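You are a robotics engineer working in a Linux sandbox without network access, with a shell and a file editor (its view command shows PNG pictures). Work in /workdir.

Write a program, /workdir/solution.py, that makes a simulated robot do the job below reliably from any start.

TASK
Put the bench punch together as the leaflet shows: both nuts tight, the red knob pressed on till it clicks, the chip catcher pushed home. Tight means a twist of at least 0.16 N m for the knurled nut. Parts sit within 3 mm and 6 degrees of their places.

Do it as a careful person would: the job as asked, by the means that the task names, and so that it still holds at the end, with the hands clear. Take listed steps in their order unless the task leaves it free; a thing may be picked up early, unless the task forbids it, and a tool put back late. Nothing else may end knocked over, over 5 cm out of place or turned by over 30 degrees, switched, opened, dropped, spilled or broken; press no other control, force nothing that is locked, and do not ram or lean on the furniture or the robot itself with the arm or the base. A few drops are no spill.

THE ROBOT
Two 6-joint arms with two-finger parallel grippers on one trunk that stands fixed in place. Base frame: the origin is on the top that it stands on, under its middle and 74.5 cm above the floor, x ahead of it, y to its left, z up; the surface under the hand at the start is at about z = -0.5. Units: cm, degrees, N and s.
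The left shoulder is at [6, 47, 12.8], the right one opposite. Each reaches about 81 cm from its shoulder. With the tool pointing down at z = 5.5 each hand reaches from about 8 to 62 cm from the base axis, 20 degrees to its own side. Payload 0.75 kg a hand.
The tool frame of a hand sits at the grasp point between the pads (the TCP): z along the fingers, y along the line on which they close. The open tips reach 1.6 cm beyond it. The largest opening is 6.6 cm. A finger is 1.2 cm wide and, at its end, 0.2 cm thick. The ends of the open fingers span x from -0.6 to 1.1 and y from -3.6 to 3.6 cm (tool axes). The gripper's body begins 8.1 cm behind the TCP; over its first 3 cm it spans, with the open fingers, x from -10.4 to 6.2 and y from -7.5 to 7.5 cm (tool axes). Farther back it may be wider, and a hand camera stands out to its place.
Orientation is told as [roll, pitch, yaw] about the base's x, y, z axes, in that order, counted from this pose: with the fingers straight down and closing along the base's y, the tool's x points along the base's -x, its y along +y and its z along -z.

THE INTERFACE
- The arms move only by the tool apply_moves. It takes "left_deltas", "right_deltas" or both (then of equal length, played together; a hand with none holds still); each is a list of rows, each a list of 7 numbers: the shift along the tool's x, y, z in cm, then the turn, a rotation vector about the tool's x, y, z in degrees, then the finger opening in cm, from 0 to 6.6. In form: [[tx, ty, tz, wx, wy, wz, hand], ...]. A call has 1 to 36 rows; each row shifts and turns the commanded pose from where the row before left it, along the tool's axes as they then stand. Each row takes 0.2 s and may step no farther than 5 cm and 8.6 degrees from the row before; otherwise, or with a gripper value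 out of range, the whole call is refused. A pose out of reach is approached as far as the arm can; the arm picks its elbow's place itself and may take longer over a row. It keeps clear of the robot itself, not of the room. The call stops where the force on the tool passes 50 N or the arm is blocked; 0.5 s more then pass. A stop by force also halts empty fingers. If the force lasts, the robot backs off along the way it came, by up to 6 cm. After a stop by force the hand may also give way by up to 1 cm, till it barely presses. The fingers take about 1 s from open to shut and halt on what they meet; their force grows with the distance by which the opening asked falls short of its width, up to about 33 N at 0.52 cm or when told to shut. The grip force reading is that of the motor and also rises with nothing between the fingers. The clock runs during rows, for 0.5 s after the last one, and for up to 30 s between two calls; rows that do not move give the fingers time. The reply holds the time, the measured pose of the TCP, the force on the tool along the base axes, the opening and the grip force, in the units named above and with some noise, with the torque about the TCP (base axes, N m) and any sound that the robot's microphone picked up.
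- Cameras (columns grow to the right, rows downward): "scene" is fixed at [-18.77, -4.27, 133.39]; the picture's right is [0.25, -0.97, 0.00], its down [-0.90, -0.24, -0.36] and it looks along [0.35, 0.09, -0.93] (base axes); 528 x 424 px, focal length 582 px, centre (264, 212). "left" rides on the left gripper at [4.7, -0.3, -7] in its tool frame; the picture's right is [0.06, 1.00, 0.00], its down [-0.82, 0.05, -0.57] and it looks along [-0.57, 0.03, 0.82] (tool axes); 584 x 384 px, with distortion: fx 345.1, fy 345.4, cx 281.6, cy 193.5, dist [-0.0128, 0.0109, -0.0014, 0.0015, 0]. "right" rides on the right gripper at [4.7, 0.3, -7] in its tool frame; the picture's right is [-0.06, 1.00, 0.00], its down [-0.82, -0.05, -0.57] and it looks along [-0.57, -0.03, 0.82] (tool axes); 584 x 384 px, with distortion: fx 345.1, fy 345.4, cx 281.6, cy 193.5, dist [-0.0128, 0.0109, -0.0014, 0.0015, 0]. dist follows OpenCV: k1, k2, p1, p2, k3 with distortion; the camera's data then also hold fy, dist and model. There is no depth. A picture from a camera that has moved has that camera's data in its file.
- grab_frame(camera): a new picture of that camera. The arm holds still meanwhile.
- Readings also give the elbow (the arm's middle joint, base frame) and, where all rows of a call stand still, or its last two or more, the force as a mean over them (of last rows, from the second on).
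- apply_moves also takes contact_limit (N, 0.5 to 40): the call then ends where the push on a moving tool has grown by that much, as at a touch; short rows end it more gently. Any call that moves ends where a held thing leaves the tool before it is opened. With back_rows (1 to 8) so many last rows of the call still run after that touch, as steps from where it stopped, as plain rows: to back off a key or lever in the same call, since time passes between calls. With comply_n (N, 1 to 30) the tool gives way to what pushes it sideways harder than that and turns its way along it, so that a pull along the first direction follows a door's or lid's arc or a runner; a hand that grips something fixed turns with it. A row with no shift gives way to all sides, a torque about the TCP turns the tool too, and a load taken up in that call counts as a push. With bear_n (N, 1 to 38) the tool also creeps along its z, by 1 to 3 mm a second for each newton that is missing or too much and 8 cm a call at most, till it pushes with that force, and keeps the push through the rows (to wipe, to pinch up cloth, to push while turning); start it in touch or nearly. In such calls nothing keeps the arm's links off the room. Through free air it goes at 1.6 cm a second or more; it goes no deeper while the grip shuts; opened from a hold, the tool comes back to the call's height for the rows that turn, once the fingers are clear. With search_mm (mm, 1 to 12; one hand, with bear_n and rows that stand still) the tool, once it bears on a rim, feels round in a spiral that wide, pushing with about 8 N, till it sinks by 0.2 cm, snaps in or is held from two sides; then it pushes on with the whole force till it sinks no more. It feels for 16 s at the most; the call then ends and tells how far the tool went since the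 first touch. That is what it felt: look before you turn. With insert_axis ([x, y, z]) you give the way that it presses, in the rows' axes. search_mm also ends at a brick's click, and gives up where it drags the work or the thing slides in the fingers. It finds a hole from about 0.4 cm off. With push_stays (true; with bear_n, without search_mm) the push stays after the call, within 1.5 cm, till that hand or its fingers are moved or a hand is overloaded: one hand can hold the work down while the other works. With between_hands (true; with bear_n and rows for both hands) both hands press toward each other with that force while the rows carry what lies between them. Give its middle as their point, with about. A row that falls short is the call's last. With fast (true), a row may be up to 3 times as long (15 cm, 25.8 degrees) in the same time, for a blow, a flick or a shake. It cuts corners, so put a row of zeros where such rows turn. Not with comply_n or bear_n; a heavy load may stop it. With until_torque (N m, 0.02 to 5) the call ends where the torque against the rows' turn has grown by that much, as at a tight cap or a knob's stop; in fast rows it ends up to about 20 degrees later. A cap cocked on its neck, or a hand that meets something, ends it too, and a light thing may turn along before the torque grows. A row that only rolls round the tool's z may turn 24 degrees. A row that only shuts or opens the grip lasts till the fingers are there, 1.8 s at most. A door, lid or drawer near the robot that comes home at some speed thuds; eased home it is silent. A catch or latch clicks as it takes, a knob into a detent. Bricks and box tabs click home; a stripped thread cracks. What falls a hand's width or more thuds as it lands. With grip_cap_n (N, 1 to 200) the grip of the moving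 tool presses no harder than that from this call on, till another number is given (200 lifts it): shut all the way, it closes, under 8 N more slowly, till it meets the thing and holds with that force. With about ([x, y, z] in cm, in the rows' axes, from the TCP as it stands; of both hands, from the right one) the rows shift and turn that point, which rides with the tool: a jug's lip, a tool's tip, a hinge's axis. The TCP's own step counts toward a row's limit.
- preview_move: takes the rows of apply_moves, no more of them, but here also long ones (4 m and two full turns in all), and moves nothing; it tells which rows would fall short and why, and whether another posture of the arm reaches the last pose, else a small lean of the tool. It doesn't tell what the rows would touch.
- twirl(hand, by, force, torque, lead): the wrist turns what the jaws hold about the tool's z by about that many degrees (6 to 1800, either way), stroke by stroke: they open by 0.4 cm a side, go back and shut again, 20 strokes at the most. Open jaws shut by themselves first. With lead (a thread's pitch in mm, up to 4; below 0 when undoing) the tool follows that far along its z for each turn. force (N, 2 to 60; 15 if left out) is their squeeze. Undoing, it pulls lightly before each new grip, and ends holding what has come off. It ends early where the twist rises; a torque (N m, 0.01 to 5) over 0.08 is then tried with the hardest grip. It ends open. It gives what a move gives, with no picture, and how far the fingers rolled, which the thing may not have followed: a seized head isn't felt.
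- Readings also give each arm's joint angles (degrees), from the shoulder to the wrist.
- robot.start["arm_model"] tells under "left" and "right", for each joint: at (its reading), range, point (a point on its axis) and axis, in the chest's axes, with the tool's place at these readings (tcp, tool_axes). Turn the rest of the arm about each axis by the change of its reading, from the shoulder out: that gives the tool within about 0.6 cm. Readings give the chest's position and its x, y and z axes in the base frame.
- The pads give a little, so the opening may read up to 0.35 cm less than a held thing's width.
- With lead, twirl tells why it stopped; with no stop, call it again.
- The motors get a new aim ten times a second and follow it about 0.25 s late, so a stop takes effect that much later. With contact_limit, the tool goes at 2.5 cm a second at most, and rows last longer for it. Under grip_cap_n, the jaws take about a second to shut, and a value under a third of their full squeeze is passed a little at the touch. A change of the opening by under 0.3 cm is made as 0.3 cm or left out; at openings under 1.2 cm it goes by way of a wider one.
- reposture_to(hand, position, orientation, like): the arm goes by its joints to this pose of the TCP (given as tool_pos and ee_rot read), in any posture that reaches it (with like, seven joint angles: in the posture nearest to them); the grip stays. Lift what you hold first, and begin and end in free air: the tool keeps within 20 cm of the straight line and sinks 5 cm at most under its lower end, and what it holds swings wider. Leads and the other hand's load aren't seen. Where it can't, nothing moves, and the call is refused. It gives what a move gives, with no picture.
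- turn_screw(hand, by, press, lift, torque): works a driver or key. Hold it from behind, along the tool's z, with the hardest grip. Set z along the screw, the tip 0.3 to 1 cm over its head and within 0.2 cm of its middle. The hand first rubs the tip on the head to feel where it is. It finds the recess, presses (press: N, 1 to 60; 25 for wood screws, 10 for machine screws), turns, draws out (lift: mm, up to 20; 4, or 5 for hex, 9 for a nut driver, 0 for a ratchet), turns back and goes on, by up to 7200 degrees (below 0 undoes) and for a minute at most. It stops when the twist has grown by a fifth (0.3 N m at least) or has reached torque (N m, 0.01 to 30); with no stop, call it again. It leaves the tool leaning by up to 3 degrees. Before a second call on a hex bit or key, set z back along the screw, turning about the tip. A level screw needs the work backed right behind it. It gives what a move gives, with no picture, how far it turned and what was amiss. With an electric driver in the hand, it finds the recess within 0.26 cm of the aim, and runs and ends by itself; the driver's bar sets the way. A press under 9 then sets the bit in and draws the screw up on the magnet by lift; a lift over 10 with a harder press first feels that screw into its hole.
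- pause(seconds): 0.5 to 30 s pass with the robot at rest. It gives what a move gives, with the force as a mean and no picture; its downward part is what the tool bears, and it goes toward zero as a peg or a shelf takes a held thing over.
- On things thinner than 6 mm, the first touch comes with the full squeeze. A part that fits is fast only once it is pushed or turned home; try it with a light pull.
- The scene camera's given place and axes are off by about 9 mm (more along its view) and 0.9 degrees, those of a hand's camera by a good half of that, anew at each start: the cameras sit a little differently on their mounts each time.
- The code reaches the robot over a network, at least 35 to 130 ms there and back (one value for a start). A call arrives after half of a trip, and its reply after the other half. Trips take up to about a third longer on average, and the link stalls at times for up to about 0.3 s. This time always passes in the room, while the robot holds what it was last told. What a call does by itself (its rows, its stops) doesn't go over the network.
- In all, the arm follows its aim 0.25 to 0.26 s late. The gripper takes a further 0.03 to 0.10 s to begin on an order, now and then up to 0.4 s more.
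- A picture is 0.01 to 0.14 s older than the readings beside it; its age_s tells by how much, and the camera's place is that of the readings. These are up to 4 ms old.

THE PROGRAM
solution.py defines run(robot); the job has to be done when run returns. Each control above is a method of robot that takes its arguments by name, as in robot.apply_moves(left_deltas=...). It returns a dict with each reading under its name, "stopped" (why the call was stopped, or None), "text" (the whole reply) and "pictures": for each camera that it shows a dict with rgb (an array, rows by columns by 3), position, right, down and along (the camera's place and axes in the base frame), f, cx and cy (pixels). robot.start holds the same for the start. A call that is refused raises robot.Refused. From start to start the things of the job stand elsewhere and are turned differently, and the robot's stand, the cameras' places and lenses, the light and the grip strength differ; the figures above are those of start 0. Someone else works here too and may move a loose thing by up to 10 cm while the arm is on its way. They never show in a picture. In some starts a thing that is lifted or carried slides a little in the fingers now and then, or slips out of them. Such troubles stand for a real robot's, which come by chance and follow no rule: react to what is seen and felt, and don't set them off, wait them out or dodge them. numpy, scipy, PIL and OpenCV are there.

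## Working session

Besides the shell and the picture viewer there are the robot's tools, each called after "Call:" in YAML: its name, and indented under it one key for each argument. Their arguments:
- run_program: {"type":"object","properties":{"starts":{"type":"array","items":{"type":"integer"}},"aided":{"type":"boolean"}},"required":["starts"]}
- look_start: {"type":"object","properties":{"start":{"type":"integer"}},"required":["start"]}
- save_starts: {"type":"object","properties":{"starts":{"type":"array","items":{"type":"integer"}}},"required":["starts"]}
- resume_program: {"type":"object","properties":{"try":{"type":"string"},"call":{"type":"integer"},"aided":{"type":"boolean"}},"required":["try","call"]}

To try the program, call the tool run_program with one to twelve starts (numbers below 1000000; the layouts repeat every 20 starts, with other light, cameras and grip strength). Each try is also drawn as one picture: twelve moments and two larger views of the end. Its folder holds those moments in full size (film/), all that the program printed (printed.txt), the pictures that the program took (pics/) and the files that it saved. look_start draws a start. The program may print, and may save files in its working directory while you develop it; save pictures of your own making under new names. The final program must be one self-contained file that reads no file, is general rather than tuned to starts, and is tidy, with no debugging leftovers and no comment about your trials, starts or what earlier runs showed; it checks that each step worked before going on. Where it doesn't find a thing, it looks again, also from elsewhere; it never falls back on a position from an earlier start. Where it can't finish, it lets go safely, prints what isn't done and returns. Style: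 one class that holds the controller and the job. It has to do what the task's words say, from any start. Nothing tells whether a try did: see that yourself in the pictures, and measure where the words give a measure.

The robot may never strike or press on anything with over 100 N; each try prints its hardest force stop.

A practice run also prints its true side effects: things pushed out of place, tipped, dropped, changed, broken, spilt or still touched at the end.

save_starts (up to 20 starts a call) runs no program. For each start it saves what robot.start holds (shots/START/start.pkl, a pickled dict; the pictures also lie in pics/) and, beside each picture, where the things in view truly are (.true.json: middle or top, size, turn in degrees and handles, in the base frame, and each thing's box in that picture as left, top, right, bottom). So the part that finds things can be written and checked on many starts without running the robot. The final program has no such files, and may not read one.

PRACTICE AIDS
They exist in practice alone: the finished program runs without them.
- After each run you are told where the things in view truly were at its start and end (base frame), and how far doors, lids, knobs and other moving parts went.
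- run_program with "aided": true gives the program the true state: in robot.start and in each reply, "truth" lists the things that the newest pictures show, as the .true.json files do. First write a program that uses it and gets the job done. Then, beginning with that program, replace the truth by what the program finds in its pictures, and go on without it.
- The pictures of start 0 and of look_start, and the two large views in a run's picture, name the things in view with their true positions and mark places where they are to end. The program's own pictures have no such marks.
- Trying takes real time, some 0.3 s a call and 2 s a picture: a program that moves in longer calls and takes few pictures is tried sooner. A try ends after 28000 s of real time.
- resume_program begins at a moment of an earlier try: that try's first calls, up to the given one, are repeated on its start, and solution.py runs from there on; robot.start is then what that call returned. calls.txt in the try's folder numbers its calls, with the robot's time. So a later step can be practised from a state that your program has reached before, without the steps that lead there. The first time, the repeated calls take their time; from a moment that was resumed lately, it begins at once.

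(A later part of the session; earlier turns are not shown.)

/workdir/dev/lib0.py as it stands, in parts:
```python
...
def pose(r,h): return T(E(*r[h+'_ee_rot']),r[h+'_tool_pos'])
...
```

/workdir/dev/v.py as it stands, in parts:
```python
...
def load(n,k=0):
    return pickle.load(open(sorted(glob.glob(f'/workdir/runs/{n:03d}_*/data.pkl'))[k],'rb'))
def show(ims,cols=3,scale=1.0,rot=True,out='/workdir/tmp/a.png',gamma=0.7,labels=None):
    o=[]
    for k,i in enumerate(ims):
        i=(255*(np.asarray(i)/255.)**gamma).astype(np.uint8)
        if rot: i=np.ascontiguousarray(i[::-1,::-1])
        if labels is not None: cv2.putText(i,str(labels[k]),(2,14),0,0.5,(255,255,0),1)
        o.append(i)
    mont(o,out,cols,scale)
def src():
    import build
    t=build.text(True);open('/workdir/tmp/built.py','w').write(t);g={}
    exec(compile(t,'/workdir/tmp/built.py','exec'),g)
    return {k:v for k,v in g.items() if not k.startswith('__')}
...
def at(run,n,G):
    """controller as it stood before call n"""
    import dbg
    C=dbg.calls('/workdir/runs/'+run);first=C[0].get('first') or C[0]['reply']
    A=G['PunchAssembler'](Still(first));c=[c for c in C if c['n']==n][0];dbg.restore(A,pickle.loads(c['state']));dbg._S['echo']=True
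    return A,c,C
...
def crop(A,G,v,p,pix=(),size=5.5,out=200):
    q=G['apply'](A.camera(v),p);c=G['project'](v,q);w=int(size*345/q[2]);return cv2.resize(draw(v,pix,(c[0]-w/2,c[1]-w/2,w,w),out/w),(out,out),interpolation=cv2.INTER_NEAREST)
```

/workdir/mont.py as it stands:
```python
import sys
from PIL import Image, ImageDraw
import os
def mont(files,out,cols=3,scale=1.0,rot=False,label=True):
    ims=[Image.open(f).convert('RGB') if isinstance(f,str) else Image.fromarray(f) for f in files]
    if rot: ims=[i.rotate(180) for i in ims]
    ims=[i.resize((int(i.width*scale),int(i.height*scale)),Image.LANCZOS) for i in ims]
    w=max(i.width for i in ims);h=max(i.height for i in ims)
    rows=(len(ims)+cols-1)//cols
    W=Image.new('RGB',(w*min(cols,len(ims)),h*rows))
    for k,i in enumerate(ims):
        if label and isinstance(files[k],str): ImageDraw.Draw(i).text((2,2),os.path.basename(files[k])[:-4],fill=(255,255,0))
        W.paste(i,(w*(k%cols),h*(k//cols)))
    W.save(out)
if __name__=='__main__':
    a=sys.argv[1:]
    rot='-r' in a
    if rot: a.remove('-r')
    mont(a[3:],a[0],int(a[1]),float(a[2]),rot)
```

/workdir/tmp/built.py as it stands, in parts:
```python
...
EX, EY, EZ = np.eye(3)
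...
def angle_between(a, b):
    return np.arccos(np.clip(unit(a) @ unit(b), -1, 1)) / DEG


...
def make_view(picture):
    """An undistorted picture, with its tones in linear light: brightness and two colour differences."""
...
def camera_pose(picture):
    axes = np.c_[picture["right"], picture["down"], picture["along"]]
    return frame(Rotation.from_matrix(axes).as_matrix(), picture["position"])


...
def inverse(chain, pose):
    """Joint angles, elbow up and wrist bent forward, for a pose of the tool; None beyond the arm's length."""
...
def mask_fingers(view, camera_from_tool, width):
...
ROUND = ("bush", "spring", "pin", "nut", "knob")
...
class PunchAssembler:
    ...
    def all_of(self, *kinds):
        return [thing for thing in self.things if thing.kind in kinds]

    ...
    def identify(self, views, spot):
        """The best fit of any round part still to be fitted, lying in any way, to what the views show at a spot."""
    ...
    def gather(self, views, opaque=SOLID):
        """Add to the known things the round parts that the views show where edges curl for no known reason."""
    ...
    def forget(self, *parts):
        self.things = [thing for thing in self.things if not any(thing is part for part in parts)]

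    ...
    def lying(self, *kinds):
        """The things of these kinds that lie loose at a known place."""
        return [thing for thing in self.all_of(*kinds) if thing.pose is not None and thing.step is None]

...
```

```bash
cd /workdir && awk '{s=substr($0,17,2); if (s!="  ") print}' runs/050_start108/log.txt | cut -c1-180 | head -60; echo =====;  awk '{s=substr($0,17,2); if (s!="  ") print}' runs/050_start117/log.txt | cut -c1-180 | tail -22; grep -c . runs/050_start117/log.txt; cat src/d_parts.py
```

```text
  14    32    3 calibrated left [-0.00 0.33 -0.36 2.26 0.58 -1.60] -0.79 [1.69 0.79 1.34 1.75 1.82 1.57]
  14    32    5 leaflet 1.00 117.40 [40.53 -4.95 -0.32]
  45    85    6 calibrated right [0.72 -0.09 -0.01 -0.63 -0.50 -0.66] -0.69 [1.67 0.63 1.42 1.93 1.78 1.67 2.05 0.94 0.86 1.34 3.69 1.01]
  45    85    8 leaflet 0.99 108.30 [39.79 -5.25 -0.20]
  63   110   12 flat parts board 0.67 [227.56 -64.40 -96.15 -142.45 -64.91 -187.91] [21.87 -27.98 -0.70]
  63   110   15 flat bar 0.84 [172.51 -55.27 -67.43 -50.08 170.41 -91.72] [30.28 23.21 1.12]
  63   110   25 flat catcher 0.65 [118.59 116.46 118.04 109.04 -32.23 117.45] [19.37 30.64 0.05]
  63   110   28 flat bar board 0.70 [137.84 80.32 -111.15 -41.04 -154.46 -123.51] [28.11 23.46 -0.66]
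  63   110   33 flat guide 0.80 [143.54 152.29 67.68 -14.32 -67.71 -61.68] [39.78 30.20 0.86]
  63   110   34 bench [-0.62 0.24 -0.33 2.34 0.57 -1.36] [0.48 0.04 -0.13 -0.68 -0.50 -0.88] -0.74 [22.83 -3.83] 36.20
  63   110   36 spot 10.37 [27.75 -29.25] ('spring', 32, 0.75)
  63   110   37 spot 7.88 [30.00 -39.50] ('pin', 34, 0.83)
  63   110   38 spot 6.29 [16.00 -24.00] ('bush', 29, 0.89)
  63   110   39 spot 6.06 [12.50 -20.25] ('nut', 26, 0.91)
  63   110   40 spot 5.47 [24.50 -21.25] ('pin', 21, 0.7)
  63   110   41 spot 5.40 [9.75 -31.75] ('nut', 24, 0.9)
  63   110   42 spot 5.00 [21.00 -34.50] ('bush', 30, 0.89)
  63   110   44 spot 4.52 [26.00 -25.00] ('spring', 29, 0.75)
  63   110   46 spot 3.26 [19.25 14.00] ('knob', 37, 0.7)
  67   148   47 inspect bush 2 bush 0.90 15.03 tilt 1.47 [16.11 -24.09 0.11] [0.06 -0.05 0.07]
  68   155   48 plan bush 0.38 r1:1.5 r0:0.1 [19.41 -5.93]
  91   199   50 confirm bush 0.88 13.81 0.10 [-0.08 -0.04 0.02 -0.30 -0.46 -0.00] TRUE [-4.14 -0.07 3.50]t0 y0 base [-0.06 -0.00 0.04]
  91   199   50 DONE 0 bush
  96   208   51 inspect bush 2 bush 0.96 17.77 tilt 0.53 [20.00 -35.25 0.14] [0.10 0.00 0.02]
  98   212   53 plan bush 0.35 r0:1.5 r0:0.1 [25.89 -1.27]
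 121   255   54 confirm bush 0.95 12.11 0.08 [-0.07 0.04 0.01 -0.03 0.45 -0.00] TRUE [-4.14 -0.07 3.50]t0 y0 [3.94 -0.03 3.50]t0 y-75 base [-0.04 -0.06 0.04]
 121   255   54 DONE 1 bush
 126   268   55 inspect guide 2 guide 0.79 95.19 tilt 8.77 [39.78 30.23 0.97] [0.01 -0.02 0.12]
 127   272   56 plan guide 0.66 l3:1.6 l9:0.3 [23.26 -3.53]
 161   345   58 confirm guide 0.78 72.13 0.11 [0.00 -0.11 0.01 -0.29 0.06 -0.18] TRUE [-0.06 -0.08 5.50]t0 y36 base [-0.06 -0.09 0.04]
 161   345   58 DONE 2 guide
 166   360   59 inspect spring 2 spring 0.73 15.01 tilt 1.14 [25.81 -24.85 0.05] [0.08 0.01 -0.14]
 167   366   61 plan spring 0.38 r1:1.5 r0:0.1 [19.78 -5.90]
 190   412   63 confirm spring 0.78 17.02 0.10 [-0.04 -0.03 0.08 -0.26 -0.86 0.00] TRUE [-4.00 -0.02 7.20]t0 y-121 base [-0.10 -0.03 0.04]
 190   412   63 DONE 3 spring
 198   438   67 inspect spring 3 spring 0.67 17.95 tilt 1.27 [27.77 -29.19 0.19] [0.03 -0.01 0.06]
 199   443   69 plan spring 0.37 r1:1.5 r0:0.1 [26.24 -1.18]
 222   485   71 confirm spring 0.81 18.57 0.06 [0.04 -0.04 0.02 0.10 -0.25 0.00] TRUE [-4.00 -0.02 7.20]t0 y-121 [4.02 -0.12 7.20]t0 y-11 base [0.02 -0.03 0.04]
 222   485   71 DONE 4 spring
 226   497   71 inspect pin 2 pin 0.93 22.45 tilt 0.43 [24.39 -21.06 0.05] [-0.07 -0.05 -0.04]
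 227   503   73 plan pin 0.37 r0:1.5 r0:0.1 [19.70 -5.95]
 264   572   76 confirm pin 0.61 6.09 0.09 [-0.08 -0.05 0.03 -0.38 -0.08 -0.00] TRUE [-4.06 -0.10 7.20]t0 y40 base [-0.06 -0.05 0.04]
 264   572   76 DONE 5 pin
 268   585   77 inspect pin 2 pin 0.82 15.82 tilt 179.95 [29.72 -39.48 3.95] [0.06 0.00 -0.08]
 281   589   80 plan pin 12.54 r50:4.4 r40:4.2 l40:3.4 l49:1.8 [15.21 4.36]
 303   643   81 inspect pin 2 pin 0.87 20.43 tilt 80.83 [13.66 1.87 -0.58] [-0.11 -0.07 -0.65]
 308   652   83 plan pin 3.19 l30:2.6 l49:1.8 [25.68 -0.93]
 340   717   86 confirm pin 0.81 11.95 0.09 [0.07 -0.05 0.05 0.45 -0.80 0.00] TRUE [-4.06 -0.09 7.20]t0 y40 [3.96 -0.21 7.20]t0 y74 base [-0.04 -0.08 0.04]
 340   717   86 DONE 6 pin
 344   726   86 inspect bar 2 bar 0.92 107.29 tilt 0.21 [30.27 23.19 1.24] [-0.04 -0.04 0.14]
 345   730   88 plan bar 0.64 l10:1.6 l9:0.3 [22.74 -3.90]
 372   787   91 confirm bar 0.91 86.88 0.09 [-0.06 0.06 0.04 -0.26 0.06 0.29] TRUE [-0.06 -0.08 10.50]t0 y-143 base [0.02 -0.13 0.04]
 372   787   91 DONE 7 bar
 377   803   91 inspect nut 2 nut 0.24 -5.77 tilt 51.44 [11.22 -20.68 0.31] [-0.97 -0.74 0.26]
 388   816   93 spot 6.69 [12.00 -23.00] ('nut', 28, 0.82)
 392   823   93 inspect nut 2 nut 0.85 15.17 tilt 0.75 [11.57 -22.97 0.07] [0.00 -0.07 0.02]
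 393   828   95 plan nut 0.34 r0:1.5 r0:0.1 [14.59 -9.86]
 525  1086   99 confirm nut 0.87 15.85 0.08 [0.00 0.07 0.01 -0.51 -0.89 0.00] TRUE [-10.22 0.07 11.50]t0 y-35 base [-0.01 -0.07 0.04]
 525  1086   99 DONE 8 nut
 529  1096  100 inspect nut 2 nut 0.93 18.07 tilt 1.01 [9.08 -31.29 0.14] [0.02 -0.05 0.06]
=====
 638  1329  102 DONE 9 nut
 645  1351  102 inspect knob 3 knob 0.61 17.96 tilt 0.19 [30.60 17.81 -0.21] [0.03 -0.21 0.12]
 646  1359  104 plan knob 0.92 l19:1.8 l19:0.4 [25.33 -9.22]
 688  1439  108 confirm knob 0.56 9.19 0.34 [0.32 -0.03 0.14 -1.38 -0.52 0.02] TRUE [0.11 -0.08 12.00]t0 y-15 base [0.66 -0.13 0.31]
 690  1444  110 confirm knob 0.52 9.94 0.09 [0.06 0.01 0.03 0.66 0.82 -0.00] TRUE [0.12 -0.08 12.00]t0 y-15 base [0.56 -0.14 0.31]
 690  1444  110 DONE 10 knob
 694  1454  111 inspect catcher 2 catcher 0.67 54.86 tilt 1.34 [24.51 33.92 -0.20] [-0.03 0.14 -0.01]
 699  1459  112 plan catcher 5.49 l1:1.5 l0:1.5 r19:2.1 r19:1.6 [18.39 6.04]
 719  1502  114 inspect catcher 2 catcher 0.65 60.61 tilt 1.02 [14.95 7.96 -0.72] [-0.02 -0.02 0.20]
 720  1508  115 plan catcher 2.33 r19:2.0 r19:1.6 [23.89 -17.68]
 729  1527  115 TROUBLE 11 there is no room for the hand at the catcher
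 746  1558  120 inspect catcher 2 catcher 0.73 77.45 tilt 1.34 [9.36 -19.21 -0.80] [0.19 0.33 -0.19]
 747  1564  121 plan catcher 2.17 r21:1.8 r19:1.6 [24.02 -17.90]
 749  1570  121 TROUBLE 11 the catcher is no longer where it was seen
 755  1582  124 inspect catcher 2 catcher 0.16 -49.62 tilt 22.22 [11.79 -18.60 0.19] [2.43 0.61 0.99]
 765  1594  137 flat catcher 0.75 [165.80 166.39 165.37 167.49 166.29 149.69] [8.15 -28.58 -0.90]
 770  1612  138 inspect catcher 2 catcher 0.72 81.18 tilt 0.65 [8.15 -28.61 -0.80] [-0.00 -0.03 0.09]
 773  1619  139 plan catcher 5.20 r10:1.5 r9:1.5 r19:1.8 r19:1.6 [7.47 -22.65]
 792  1653  140 inspect catcher 2 catcher 0.68 67.12 tilt 0.70 [9.08 -19.61 -0.85] [0.00 0.29 -0.02]
 793  1660  141 plan catcher 2.19 r20:1.8 r19:1.6 [24.00 -17.91]
 849  1775  147 confirm catcher 0.65 33.01 0.08 [0.00 0.08 0.01 -0.02 -0.02 0.10] TRUE [-0.04 -2.33 1.50]t1 y-9 base [0.66 0.14 0.31]
 849  1775  147 DONE 11 catcher
516


# ---------------------------------------------------------------------------- the things on the bench
# Each thing's frame is in the middle of its underside, z up as the leaflet shows it. The base's slot faces -y.

POST_X, DIE_X = 10.2, 4.0
FLOOR_Z, ROOF_Z, DECK_Z, PEDESTAL_Z, SHOULDER_Z, POST_Z = 0.52, 2.52, 3.4, 4.49, 10.75, 11.92
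PAIR = (-1, 1)
ROUND = ("bush", "spring", "pin", "nut", "knob")
FLAT = ("bar", "guide", "catcher")
BOARDS = ("parts board", "bar board")
FIXTURES = ("base", *BOARDS)
SOLID = ("base", *FLAT, *ROUND)
ROUND_PARTS = 9
TIGHT, WRIST_FRICTION = 0.16, 0.12                            # N m
HOLD_DOWN = 28                                                # N on the base while the catcher goes in
SEATED = 0.35                                                 # how near its place a part may be let go
TRIES = 6                                                     # of each step
SURE = 18                                                     # merit of a fit that leaves no doubt


def mirrored(x0, x1, *rest):
    return [(-x1, -x0, *rest), (x0, x1, *rest)]


SHAPES = {
    "base": make_shape(
        boxes=[(-11.8, 11.8, -5, 5, 0.22, FLOOR_Z), *mirrored(6.04, 11.8, -5, 5, 0.4, ROOF_Z),
               *mirrored(5.65, 7, -3.95, 4.9, 0.4, ROOF_Z), (-7, 7, 3.5, 5, 0.4, ROOF_Z),
               (-11.8, 11.8, -2.98, 5, ROOF_Z, DECK_Z), (-10, 10, 1.36, 2.97, DECK_Z, PEDESTAL_Z),
               *mirrored(9.14, 11.54, -1.98, 2.97, DECK_Z, PEDESTAL_Z)],
        rods=[(s * POST_X, 0, 0.395, PEDESTAL_Z, POST_Z - 0.05) for s in PAIR],
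        rings=[(s * DIE_X, 0, 0.76, DECK_Z) for s in PAIR]),
    "bush": make_shape(rods=[(0, 0, 0.67, 0, 0.82), (0, 0, 1.1, 0.8, 1.7)],
                       rings=[(0, 0, 0.31, 0), (0, 0, 0.31, 1.7)], spacing=0.13),
    "guide": make_shape(boxes=[(-11.39, 11.39, -1.79, 1.79, 0, 1.36)],
                        rods=[(s * DIE_X, 0, 0.45, 1.36, 1.8) for s in PAIR],
                        rings=[(s * x, 0, r, z) for s in PAIR for x, r, z in (
                            (POST_X, 0.42, 0), (POST_X, 0.42, 1.36), (DIE_X, 0.31, 0), (DIE_X, 0.31, 1.8))]),
    "spring": make_shape(rods=[(0, 0, 0.82, 0.08, 2.32)], rings=[(0, 0, 0.64, 0.08), (0, 0, 0.64, 2.32)], spacing=0.13),
    "pin": make_shape(rods=[(0, 0, 0.3, 0.08, 3.62), (0, 0, 0.85, 3.6, 4.6)], rings=[(0, 0, 0.75, 4.7)], spacing=0.13),
    "bar": make_shape(boxes=[(-11.38, 11.38, -1.99, 1.99, 0, 1.09)], rods=[(0, 0, 0.4, 1.09, 2.05)],
                      rings=[(s * POST_X, 0, 0.44, z) for s in PAIR for z in (0, 1.09)]),
    "nut": make_shape(rods=[(0, 0, 0.81, 0, 0.42), (0, 0, 1.34, 0.4, 1.4)],
                      rings=[(0, 0, 0.43, 0), (0, 0, 0.43, 1.4)], spacing=0.13),
    "knob": make_shape(rods=[(0, 0, 1.11, 0, 1.35), (0, 0, 2.17, 1.33, 2.18)], rings=[(0, 0, 1.27, 2.7)], spacing=0.2),
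    "catcher": make_shape(boxes=[(-5.4, 5.4, -2.15, 4.42, 0, 0.2), *mirrored(5.22, 5.4, -2.15, 4.42, 0, 1.8),
                                 (-5.4, 5.4, -2.15, -1.97, 0, 1.8), (-5.4, 5.4, 4.24, 4.42, 0, 1.8),
                                 (-1.18, 1.18, -4.45, -2.15, 0.25, 1.5)]),
    "parts board": make_shape(
        boxes=[(-8.48, 8.48, -13.48, 13.48, 0, 0.8), *mirrored(1.91, 5.09, -4.09, -0.91, 0.8, 1.68),
               *mirrored(2.11, 4.89, 8.11, 10.89, 0.8, 3.58)],
        rods=[(s * 3.5, 3.5, 0.4, 0.8, 1.9) for s in PAIR],
        rings=[(s * 3.5, y, r, z) for s in PAIR for y, r, z in ((-2.5, 0.76, 1.68), (9.5, 0.345, 3.58))], spacing=0.4),
    "bar board": make_shape(boxes=[(-12.48, 12.48, -13.48, 13.48, 0, 0.8), *mirrored(6.1, 6.9, 0.05, 4.65, 0.8, 1.78),
                                   *mirrored(6.1, 6.9, 7.65, 12.2, 0.8, 1.78)], spacing=0.4),
    "leaflet": make_shape(boxes=[(-21, 21, 0, 29.7, -0.3, 0)], spacing=0.7),
    "wall": make_shape(boxes=[(-100, 100, 0, 20, 0, 80)], spacing=10),
}

# The ways in which a round part may come to rest: its tilt, and in how many directions that is tried.
RESTS = {
    "bush": ((0, 1), (30, 6), (62, 12), (90, 12), (120, 12), (150, 6), (180, 1)),
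    "spring": ((0, 1), (30, 6), (62, 12), (90, 13)),
    "pin": ((0, 1), (66, 24), (82, 24), (97, 24), (180, 1)),
    "nut": ((0, 1), (25, 6), (50, 12), (90, 12), (125, 12), (155, 6), (180, 1)),
    "knob": ((0, 1), (28, 8), (54, 14), (90, 14), (150, 8), (180, 1)),
}

# Where the pads can hold each part, how wide it is there, how it is turned between them, and how far it may pitch.
# Only the first hold serves to fit the part; the others serve to lay it down more handily.
ACROSS, ALONG = [turn(EZ, 0), turn(EZ, 180)], [turn(EZ, 90), turn(EZ, 270)]
ENDWISE = [spin @ turn(EX, 90) for spin in ACROSS]
HOLDS = {
    "base": [((0, 2.165, 4.15), 1.61, ACROSS, 40)],
    "bush": [((0, 0, z), 2.18, ACROSS[:1], 140) for z in (1.32, 0.95)] + [((0, 0.1, 0.85), 1.7, ENDWISE, 0)],
    "guide": [((x, 0, 0.7), 3.58, ACROSS[:1], 40) for x in (0, -2.2, 2.2)],
    "spring": [((0, 0, 1.3), 1.64, ACROSS[:1], 140), ((0, 0.1, 1.2), 2.4, ENDWISE, 0)],
    "pin": [((0, 0, z), 1.69, ACROSS[:1], 140) for z in (4.15, 3.8)] + [((0, 0.3, 2.35), 4.7, ENDWISE, 0)],
    "bar": [((x, 0, 0.6), 3.98, ACROSS[:1], 40) for x in (0, -2.6, 2.6)],
    "nut": [((0, 0, z), 2.64, ACROSS[:1], 140) for z in (0.85, 0.55)] + [((0, 0.1, 0.7), 1.4, ENDWISE, 0)],
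    "knob": [((0, 0, z), 4.36, ACROSS[:1], 140) for z in (1.6, 1.4)],
    "catcher": [((0, -3.6, 0.95), 2.36, ALONG, 40), ((0, 4.33, 1.0), 0.2, ACROSS, 40),
                *(((s * 5.31, 0.8, 1.0), 0.2, ALONG, 40) for s in PAIR)],
}

# The turns that leave a part looking the same.
SPINS = [turn(EZ, angle) for angle in range(0, 360, 15)]
SYMMETRIES = {**dict.fromkeys(ROUND, SPINS), "guide": SPINS[::12], "bar": SPINS[::12], "catcher": SPINS[:1],
              "spring": SPINS + [about(1.2 * EZ, turn(EY, 180)) @ spin for spin in SPINS]}

# The leaflet's steps: part, its place on the base, and where, seen from that place, it starts to fit.
# A part may be let go short of its place: it drops the rest of the way, or the catcher gets a new grip.
STEPS = [Record(number=number, kind=kind, seat=shift(place), entry=entry, short=unit(entry) * [0, 2.8, 0.3])
         for number, (kind, place, entry) in enumerate((
             *(("bush", (s * DIE_X, 0, 2.6), 0.8 * EZ) for s in PAIR),
             ("guide", (0, 0, 4.56), (POST_Z - 4.56) * EZ),
             *(("spring", (s * DIE_X, 0, 5.97), 0.43 * EZ) for s in PAIR),
             *(("pin", (s * DIE_X, 0, 4.8), 1.5 * EZ) for s in PAIR),
             ("bar", (0, 0, 9.5), (POST_Z - 9.5) * EZ),
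             *(("nut", (s * POST_X, 0, 10.7), (POST_Z - 10.7) * EZ) for s in PAIR),
             ("knob", (0, 0, 10.65), 0.9 * EZ),
             ("catcher", (0, -2.25, FLOOR_Z + 0.1), -7.15 * EY)))]

# How deep a part has to be on its posts or in its slot to stay there when it is let go.
CAUGHT_AT = {"guide": 0.4, "bar": 0.4, "nut": 0.15, "knob": 0.4, "catcher": 0.7}

# The places (x, y) that the left hand's camera looks at to see its half of the bench.
SURVEY = np.array([(15, 14), (28, 14), (41, 14), (41, 27), (28, 27), (15, 27), (20, 38), (30, 40), (41, 40)])
WIDE_SURVEY = np.array([(11, 30), (11, 10), (25, 5), (38, 5), (36, 20), (24, 22), (26, 37),
                        (28, 52), (42, 48), (48, 35), (48, 20)])


def make_thing(kind, pose=None, merit=0):
    return Record(kind=kind, shape=SHAPES[kind], pose=pose, merit=merit, step=None)


def mating_spots(kind):
    """The spots of a part, in its own frame, that have to meet a post, a hole or the slot."""
    return np.outer(PAIR, EX) * POST_X if kind in ("guide", "bar") else np.zeros((1, 3))


def middle_of(thing):
    return apply(thing.pose, thing.shape.middle)


def resting(shape, attitude):
    """A shape in an attitude, with its middle over the origin and its lowest point at z = 0."""
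    x, y, _ = apply(attitude, shape.middle)
    return shift(-x, -y, -apply(attitude, shape.points)[:, 2].min()) @ attitude
```

```bash
cd /workdir && cat > dev/t_108.py <<'E'
from v import *
import dbg,time,json,os
G=src();globals().update(G)
A,c,C=at('050_start108',92,G)
def view(run,n):
    f=glob.glob(f'/workdir/runs/{run}/pics/{n:03d}_*.png')[0];p=json.load(open(f[:-3]+'json'));p['rgb']=cv2.imread(f)[:,:,::-1]
    v=make_view(p);h=A.hands['right' in f];v.hand,v.read,v.load,v.n=h,inverse(h.chain,camera_pose(p)@h.told_mount),None,n
    mask_fingers(v,h.finger_mount,6.6);return v
if __name__=='__main__':
    ns=list(map(int,sys.argv[1:]))
    show([view('049_start108',n).rgb for n in ns],4,0.6,labels=ns)
E
cd dev && python3 t_108.py 83 87 96 98 105 110 112 115 117 122 124 126 129 131 133 135 137 140 143 145 149 157 160 162; sed -n 83,175p ../runs/049_start108/calls.txt | awk '{printf "%s:%s:%s ",$1,$2,substr($4,1,1)}'
```

```text
83:188.4:a 84:192.6:a 85:192.7:g 86:194.6:a 87:196.7:a 88:198.2:a 89:198.2:g 90:201.7:a 91:201.8:g 92:207.0:a 93:207.1:g 94:210.0:a 95:210.1:g 96:214.5:a 97:216.4:p 98:220.2:a 99:220.3:g 100:224.6:a 101:224.6:g 102:229.8:a 103:229.8:g 104:233.5:a 105:233.6:g 106:236.7:a 107:236.8:g 108:238.6:a 109:238.7:g 110:240.9:a 111:241.0:g 112:243.5:a 113:243.6:g 114:245.8:a 115:245.9:g 116:247.9:p 117:251.7:a 118:251.8:g 119:258.6:a 120:258.7:g 121:262.8:a 122:268.4:a 123:268.5:g 124:269.9:a 125:271.7:a 126:273.5:a 127:275.3:a 128:276.5:a 129:279.3:a 130:279.4:g 131:282.4:a 132:285.4:a 133:285.5:g 134:289.8:a 135:289.9:g 136:292.3:a 137:292.4:g 138:294.6:a 139:294.7:g 140:296.7:a 141:296.8:g 142:299.1:a 143:299.1:g 144:303.7:a 145:311.5:a 146:312.7:a 147:312.8:g 148:315.5:a 149:315.5:g 150:317.8:a 151:317.9:g 152:320.1:a 153:320.2:g 154:322.4:a 155:322.5:g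 156:322.7:p 157:324.9:a 158:324.9:g 159:327.4:a 160:327.5:g 161:327.6:p 162:334.4:a 163:334.5:g 164:336.8:a 165:336.9:g 166:339.1:a 167:339.2:g 168:341.4:a 169:341.5:g 170:345.3:a 171:350.2:a 172:350.2:g 173:353.1:a 174:353.2:g 175:355.8:a 
```

View /workdir/tmp/a.png

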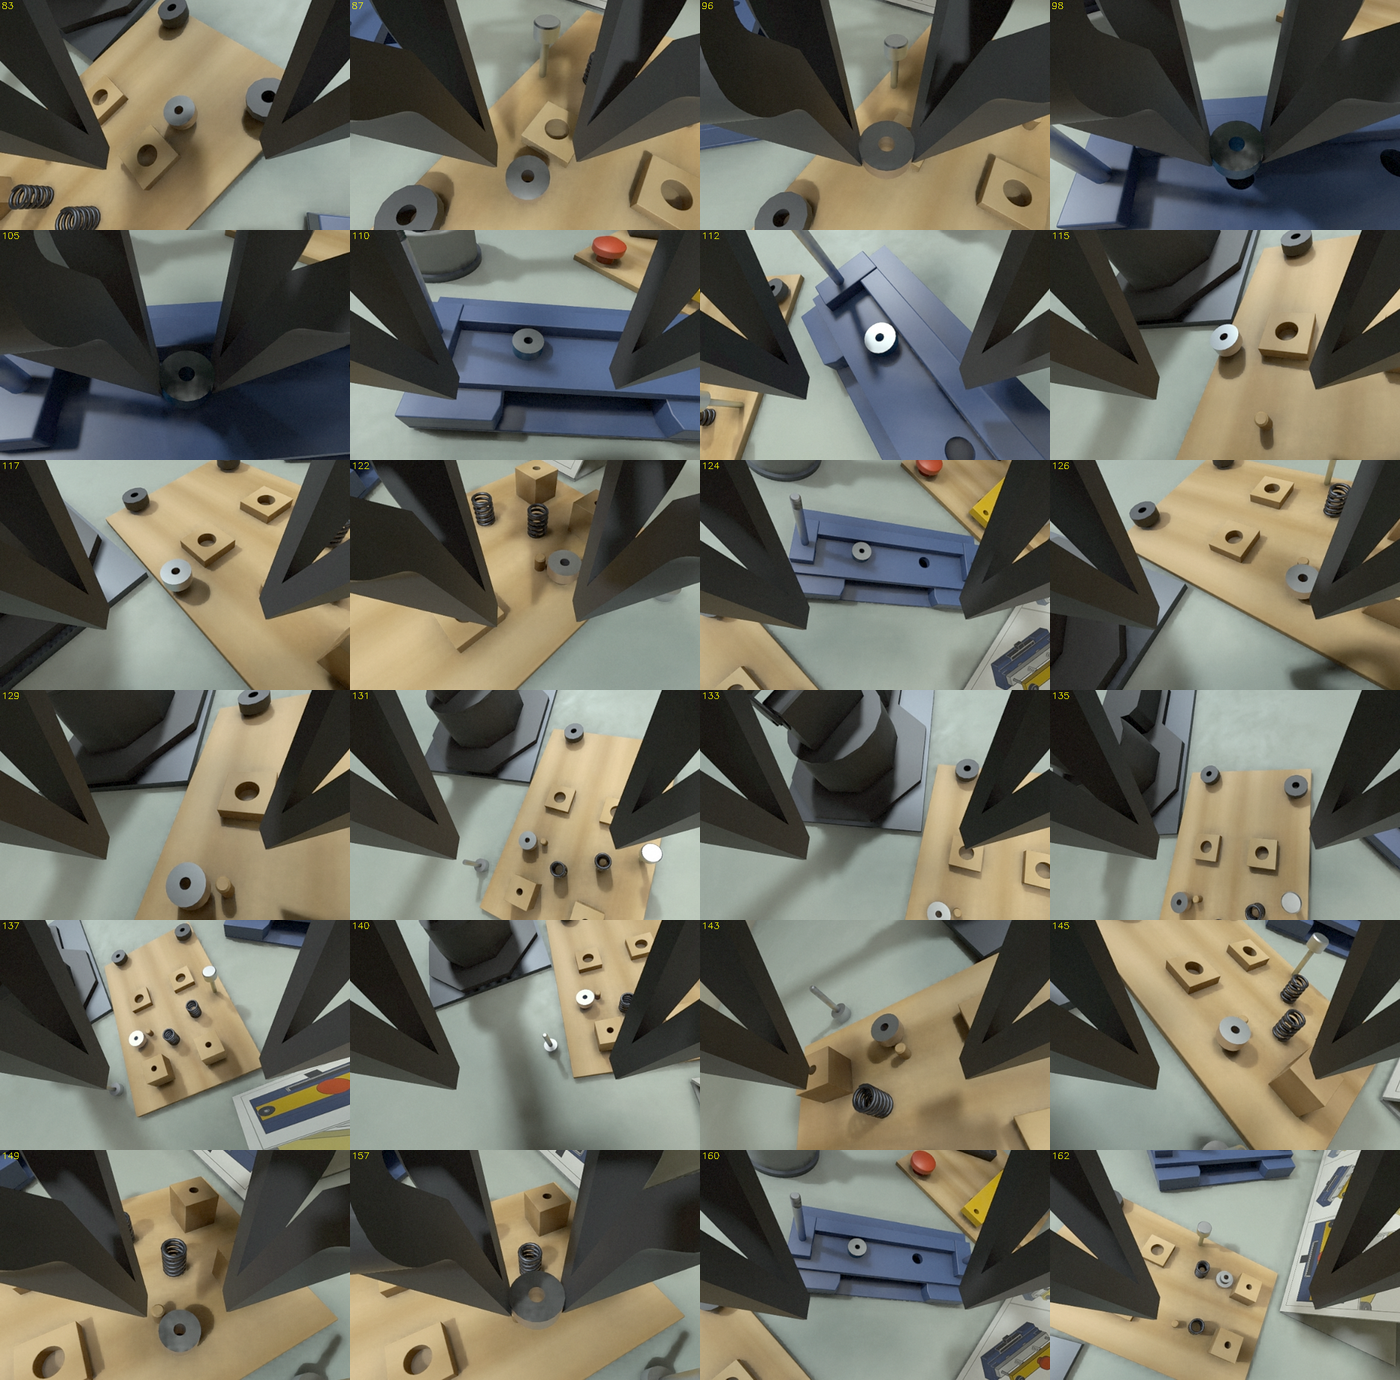

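```bash
cd /workdir/dev && cat > t_108b.py <<'E'
from t_108 import *
print([(t.kind,t.step,None if t.pose is None else np.round(t.pose[:3,3],1),round(t.merit)) for t in A.things])
A.forget(*A.lying('bush'))
for ns in ([162,164,167,169,171],[202,205,207,209,211,213,215,217,220,222,224]):
    V=[view('049_start108',n) for n in ns]
    A.gather(V)
    print([(t.kind,t.step,np.round(t.pose[:3,3],1),round(t.merit),round(angle_between(t.pose[:3,2],EZ))) for t in A.all_of(*ROUND)])
    f=A.identify(V,np.array([28.8,-25,1.0]));print(f.kind,f.merit,f.share,f.pose[:3,3],angle_between(f.pose[:3,2],EZ))
V=[view('049_start108',n) for n in [162,164,167,169,171,202,205,207,209,211,213,215,217,220,222,224,252,254,256,259,261,263,265,267,269,271,273,276,278,280,282,284,286,288,291,293]]
show([crop(A,G,v,np.array([28.8,-25,1.0]),size=9,out=150) for v in V],9,1,labels=[v.n for v in V])
E
python3 t_108b.py
```

```text
[('base', None, array([22.9, -3.9, -0.7]), 0), ('guide', None, array([39.8, 30.3,  0.9]), 0), ('bar', None, array([30.3, 23.2,  1.1]), 0), ('catcher', None, array([19.4, 30.7,  0.1]), 0), ('parts board', None, array([ 21.9, -27.9,  -0.7]), 0), ('bar board', None, array([28.1, 23.5, -0.7]), 0), ('leaflet', None, array([40.5, -4.9, -0.3]), 117), ('wall', None, array([59.9, -7. , -0.8]), 0), ('spring', None, array([ 27.7, -29.2,   0.1]), 32), ('pin', None, array([ 29.7, -39.5,   4. ]), 34), ('nut', None, array([ 12.2, -19.9,   0.1]), 26), ('pin', None, array([ 24.5, -21. ,   0.1]), 21), ('nut', None, array([  9.1, -31.2,   0.1]), 24), ('bush', None, array([ 19.9, -35.3,   0.1]), 30), ('spring', None, array([ 25.7, -24.9,   0.2]), 29), ('knob', None, array([17.1, 14.5,  0.2]), 37), ('bush', 0, array([19.6, -6.3,  1.9]), 42)]
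   0     0    2 spot 9.27 [27.25 -31.50] ('spring', 22, 0.73)
[('spring', None, array([ 27.7, -29.2,   0.1]), 32, 1), ('pin', None, array([ 29.7, -39.5,   4. ]), 34, 180), ('nut', None, array([ 12.2, -19.9,   0.1]), 26, 1), ('pin', None, array([ 24.5, -21. ,   0.1]), 21, 2), ('nut', None, array([  9.1, -31.2,   0.1]), 24, 1), ('spring', None, array([ 25.7, -24.9,   0.2]), 29, 0), ('knob', None, array([17.1, 14.5,  0.2]), 37, 1), ('bush', 0, array([19.6, -6.3,  1.9]), 42, 0), ('spring', None, array([ 27.4, -31.4,   0.2]), 22, 0)]
bush 21.178179 0.7219547 [ 28.896 -24.824   1.698] 178.99269708725782
[('spring', None, array([ 27.7, -29.2,   0.1]), 32, 1), ('pin', None, array([ 29.7, -39.5,   4. ]), 34, 180), ('nut', None, array([ 12.2, -19.9,   0.1]), 26, 1), ('pin', None, array([ 24.5, -21. ,   0.1]), 21, 2), ('nut', None, array([  9.1, -31.2,   0.1]), 24, 1), ('spring', None, array([ 25.7, -24.9,   0.2]), 29, 0), ('knob', None, array([17.1, 14.5,  0.2]), 37, 1), ('bush', 0, array([19.6, -6.3,  1.9]), 42, 0), ('spring', None, array([ 27.4, -31.4,   0.2]), 22, 0)]
bush 33.20959 0.9150371 [ 28.945 -24.93    1.826] 179.70711119799046
```

View /workdir/tmp/a.png

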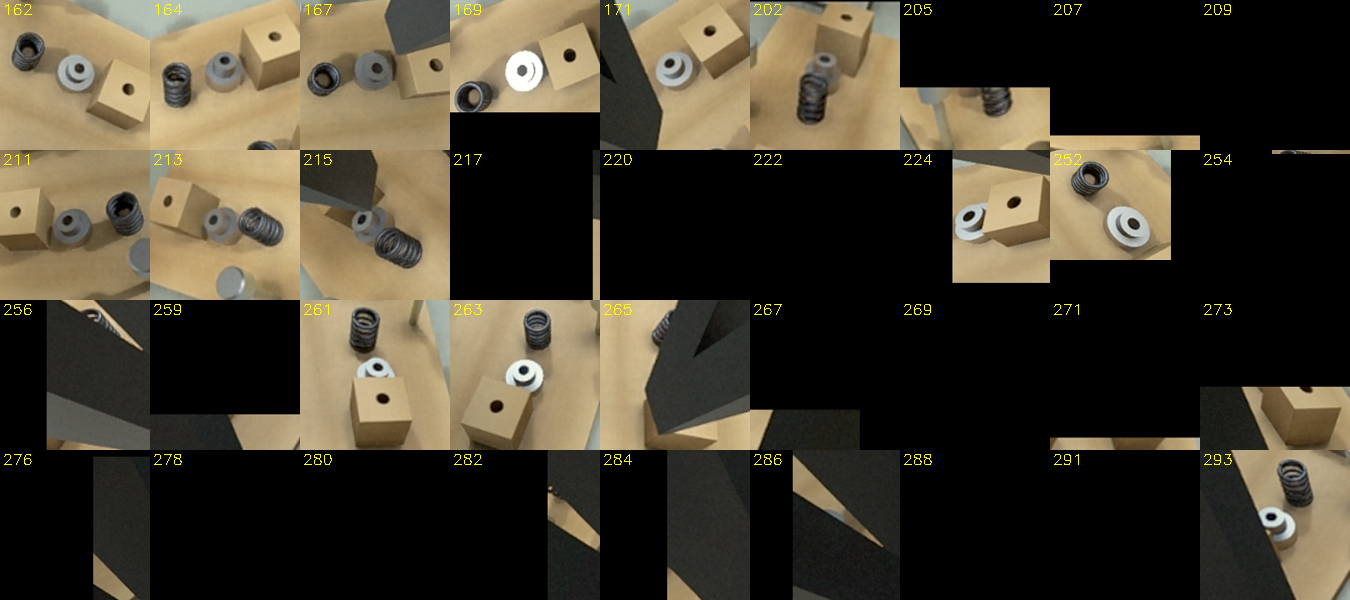

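```bash
cd /workdir && awk '{s=substr($0,17,2); if (s!="  ") print}' runs/050_start117/log.txt | cut -c1-180 | head -32; grep -h "bench \[" runs/045_*/log.txt | cut -c1-150; for d in runs/045_*; do grep -m1 "confirm bush" $d/log.txt | sed 's/.*base/base/'; done; ls runs/049_start117/pics/*.png | xargs -n1 basename | sort -n | sed 's/.png//;s/_left/L/;s/_right/R/' | tr '\n' ' '
```

```text
  13    29    3 calibrated left [-0.00 0.46 0.50 4.03 0.47 -0.47] -0.84 [1.23 0.70 1.65 0.97 3.54 1.30]
  13    29    4 leaflet 1.00 63.00 [49.76 -5.87 -0.26]
  45    84    6 calibrated right [-0.03 0.74 -0.07 -1.64 1.59 -2.26] -0.93 [2.48 3.12 1.47 1.84 6.13 1.58 2.31 1.78 1.39 1.30 3.58 1.59]
  45    84    8 leaflet 0.93 80.61 [48.92 -6.95 -0.48]
  63   105   12 flat parts board 0.81 [322.39 37.90 -103.53 -204.41 -215.89 -180.79] [30.15 -27.14 -1.09]
  63   105   15 flat bar 0.64 [64.41 -44.36 -48.89 -54.71 -65.20 -60.06] [37.98 26.06 0.66]
  63   105   25 flat catcher 0.54 [70.42 75.31 63.61 56.34 5.82 47.14] [24.58 33.74 -0.36]
  63   105   28 flat bar board 0.64 [47.36 109.90 -24.53 -20.54 -74.55 -97.65] [35.78 26.30 -1.11]
  63   105   32 flat guide 0.62 [47.53 -18.99 -24.67 -69.41 -44.04 -31.60] [45.60 25.47 0.41]
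  63   105   33 bench [-1.42 1.16 -0.47 4.00 0.72 -1.02] [0.29 0.42 0.25 -1.61 1.46 -2.00] -1.01 [25.37 -8.99] -8.39
  63   105   35 spot 8.14 [16.00 -21.00] ('nut', 26, 0.76)
  63   105   36 spot 6.68 [28.75 -18.75] ('spring', 38, 0.83)
  63   105   37 spot 5.62 [38.00 -27.75] ('pin', 29, 0.82)
  63   105   38 spot 5.44 [31.75 -34.75] ('nut', 35, 0.92)
  63   105   40 spot 5.17 [34.50 -20.50] ('bush', 28, 0.92)
  63   105   41 spot 5.03 [37.25 -35.00] ('pin', 27, 0.82)
  63   105   42 spot 4.95 [25.25 -22.25] ('bush', 31, 0.93)
  63   105   45 spot 4.45 [33.75 -24.00] ('spring', 28, 0.73)
  63   105   46 spot 3.17 [32.50 17.50] ('knob', 34, 0.7)
  67   143   47 inspect bush 2 bush 0.92 15.79 tilt 4.25 [25.75 -22.19 -0.13] [-0.08 -0.02 0.01]
  68   149   49 plan bush 0.44 r4:1.6 r0:0.1 [21.46 -8.08]
  91   193   50 confirm bush 0.96 16.43 0.13 [0.06 0.10 0.03 -0.34 -0.23 -0.00] TRUE [-3.96 0.13 3.40]t0 y-71 [10.94 -9.82 1.60]t0 y128 base [0.66 0.05 0.31]
  91   193   50 DONE 0 bush
  97   210   53 inspect bush 3 bush 0.73 15.47 tilt 0.88 [34.79 -20.38 -0.16] [-0.05 0.01 0.07]
  98   216   54 plan bush 0.41 r0:1.6 r0:0.1 [29.35 -9.31]
 121   260   56 confirm bush 0.95 12.22 0.10 [0.01 0.09 -0.02 -0.69 -0.26 -0.00] TRUE [-3.96 0.14 3.40]t0 y-71 [3.93 0.06 3.40]t0 y164 base [0.62 0.10 0.31]
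 121   260   56 DONE 1 bush
 126   274   57 inspect guide 2 guide 0.66 61.84 tilt 1.87 [45.45 25.53 0.59] [0.05 0.04 0.05]
 127   278   58 plan guide 2.07 l30:2.2 l29:1.1 [24.53 -8.97]
 159   347   60 confirm guide 0.75 59.82 0.16 [0.10 -0.10 -0.03 1.18 -0.03 0.25] TRUE [0.01 -0.10 5.50]t0 y172 base [0.63 0.04 0.31]
 159   347   60 DONE 2 guide
 165   368   61 inspect spring 2 spring 0.85 20.29 tilt 0.29 [28.55 -18.57 -0.17] [0.01 -0.03 0.06]
  64   117   38 bench [-0.60 0.22 -0.31 2.33 0.57 -1.37] [0.47 0.10 -0.25 -0.69 -0.44 -0.86] -0.73 [22.88 -3.79] 36.20
  63   108   37 bench [0.75 -0.05 0.48 -1.49 -1.38 -0.79] [-0.48 -0.17 0.36 1.26 -1.82 -1.22] -0.40 [32.12 -4.36] -14.79
  64   112   35 bench [0.26 -0.31 0.27 -2.45 -0.32 2.71] [-0.38 -0.03 0.34 -1.19 2.45 0.21] -1.00 [25.88 1.08] -34.05
  62   108   38 bench [-0.46 0.40 -0.44 1.94 0.67 3.17] [0.43 0.41 -0.69 -0.61 -0.02 -1.36] -0.23 [28.50 2.49] -76.34
  63   107   35 bench [0.89 -1.44 0.82 -1.43 1.09 -3.90] [-0.36 -0.28 -0.37 3.05 -0.61 -2.46] -0.23 [26.17 -3.91] 159.50
  63   109   38 bench [-0.57 0.34 0.08 1.65 -1.29 0.61] [0.06 0.43 -0.41 -0.60 -0.01 0.02] -0.33 [23.36 -2.74] -176.46
  64   108   39 bench [0.98 -0.53 0.10 -4.20 -0.71 1.51] [-0.09 0.36 -0.15 -1.68 2.13 -1.74] -0.91 [32.92 -1.41] 179.69
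  62   110   37 bench [-0.44 0.40 -0.16 2.27 -0.44 -1.58] [0.57 0.20 -0.39 -1.20 -0.80 1.85] -0.63 [29.19 -6.91] -136.58
  64   115   39 bench [2.50 -0.38 0.27 -2.93 2.39 -0.49] [0.01 -0.04 0.19 2.85 -3.42 1.29] -0.65 [28.72 3.53] 178.90
  63   106   35 bench [-1.41 1.26 -0.76 3.99 0.94 -1.07] [0.30 0.29 0.23 -1.59 1.53 -2.10] -0.87 [25.36 -9.11] -8.39
base [-0.10 -0.04 0.03]
base [-0.55 0.00 0.10]
base [0.42 0.34 -0.00]
base [-0.03 -0.00 0.03]
base [-0.06 -0.43 -0.17]
base [-0.25 0.03 0.13]
base [0.21 0.38 0.01]
base [-0.33 -0.00 0.03]
base [-0.35 -0.60 0.05]
base [0.70 0.12 0.17]
000L 000R 000_scene 004L 006L 009L 011L 014L 016L 020L 022L 025L 027L 029L 032L 034L 036L 039L 043R 045R 048R 050R 053R 055R 058R 060R 062R 065R 067R 069R 072R 074R 076R 079R 081R 086R 094R 096R 103R 108R 110R 113R 115R 118R 122R 129R 132R 138R 149R 153R 155R 159L 161L 165L 172L 175L 181L 189L 191L 202L 205L 210R 212R 216R 223R 225R 232R 242R 246R 248R 250R 252R 256R 263R 265R 271R 276R 278R 280R 282R 286R 293R 295R 307R 312R 314R 316R 318R 322R 329R 331R 343R 348R 350R 353L 356L 359L 366L 368L 375L 377L 382L 385L 391R 393R 407R 414R 418R 424R 426R 429R 431R 433R 436R 438R 440R 442R 445R 447R 449R 452R 457R 465R 467R 473R 477R 490R 498R 506R 519R 527R 541R 563R 582R 587R 589R 591R 593R 596R 603R 606R 613R 622R 626R 639R 647R 660R 673R 686R 700R 722R 740R 744R 746R 749L 751L 754L 761L 763L 770L 779L 794L 796L 798L 801L 809L 816L 818L 826L 828L 831R 838R 841R 877R 893R 909R 945R 947R 949R 951R 953R 955R 957R 961R 967R 985R 987R 
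```

```bash
cd /workdir/dev && cat > t_pics.py <<'E'
from v import *
run=sys.argv[1];ns=list(map(int,sys.argv[4:]))
show([cv2.imread(glob.glob(f'/workdir/runs/{run}/pics/{n:03d}_*.png')[0])[:,:,::-1] for n in ns],int(sys.argv[2]),float(sys.argv[3]),labels=ns,gamma=0.6)
E
python3 t_pics.py 049_start117 4 0.6 831 838 841 877 893 909 945 947 949 951 953 955 957 961 967 985; tail -420 ../runs/049_start117/calls.txt | grep -v preview | tail -150 | awk '{printf "%s:%s:%s ",$1,$2,substr($4,1,1)}'
```

```text
778:1637.3:a 779:1638.9:a 780:1641.7:a 781:1641.7:g 782:1649.8:a 783:1650.6:a 784:1650.6:g 786:1654.9:a 787:1661.1:a 788:1662.4:a 789:1664.2:a 790:1666.0:a 791:1667.7:a 792:1670.1:a 793:1671.9:a 794:1673.3:a 795:1675.0:a 796:1676.8:a 797:1678.6:a 798:1681.2:a 799:1682.3:a 800:1684.3:a 801:1686.1:a 802:1687.8:a 803:1689.6:a 804:1691.4:a 805:1693.1:a 806:1694.9:a 807:1696.0:a 808:1697.8:a 809:1699.5:a 810:1701.2:a 811:1703.0:a 812:1704.6:a 813:1706.5:a 814:1708.2:a 815:1710.0:a 816:1711.8:a 817:1713.5:a 818:1715.7:a 819:1715.8:g 820:1718.0:a 821:1719.8:a 822:1721.5:a 823:1723.3:a 824:1726.2:a 825:1728.2:a 826:1730.9:a 827:1732.7:a 828:1734.2:a 829:1736.0:a 830:1737.8:a 831:1739.5:a 832:1741.3:a 833:1743.1:a 834:1745.3:a 835:1745.3:g 836:1747.3:a 837:1749.0:a 838:1750.8:a 839:1752.6:a 840:1755.3:a 841:1757.7:a 842:1760.5:a 843:1762.2:a 844:1764.0:a 845:1765.8:a 846:1767.5:a 847:1769.3:a 848:1771.1:a 849:1772.9:a 850:1775.0:a 851:1775.1:g 852:1777.0:a 853:1778.8:a 854:1780.6:a 855:1782.3:a 856:1785.1:a 857:1786.5:a 858:1789.0:a 859:1790.9:a 860:1792.7:a 861:1794.4:a 862:1796.2:a 863:1798.0:a 864:1799.7:a 865:1801.5:a 866:1803.3:a 867:1805.0:a 868:1806.8:a 869:1808.6:a 870:1810.3:a 871:1812.1:a 872:1813.9:a 873:1815.7:a 874:1817.4:a 875:1819.2:a 876:1821.0:a 877:1822.7:a 878:1824.5:a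 879:1826.3:a 880:1828.0:a 881:1831.2:a 882:1832.4:a 883:1834.3:a 884:1840.3:a 885:1842.1:a 886:1842.2:g 887:1845.4:a 888:1845.6:g 889:1855.0:a 890:1855.1:g 891:1860.3:a 892:1860.3:g 893:1863.8:a 894:1863.8:g 895:1869.1:a 896:1869.2:g 897:1871.8:a 898:1871.9:g 899:1878.2:a 900:1883.2:a 901:1883.2:g 902:1884.7:a 903:1886.5:a 904:1888.2:a 905:1890.0:a 906:1891.2:a 907:1891.2:g 908:1893.4:a 909:1899.6:a 910:1900.9:a 911:1902.7:a 912:1904.5:a 913:1906.2:a 914:1908.4:a 915:1910.2:a 916:1911.9:a 917:1913.7:a 918:1915.5:a 919:1917.2:a 920:1920.4:a 921:1921.6:a 922:1923.8:a 923:1929.9:a 924:1933.2:a 925:1933.2:g 926:1939.7:a 927:1939.7:g 928:1945.8:a 
```

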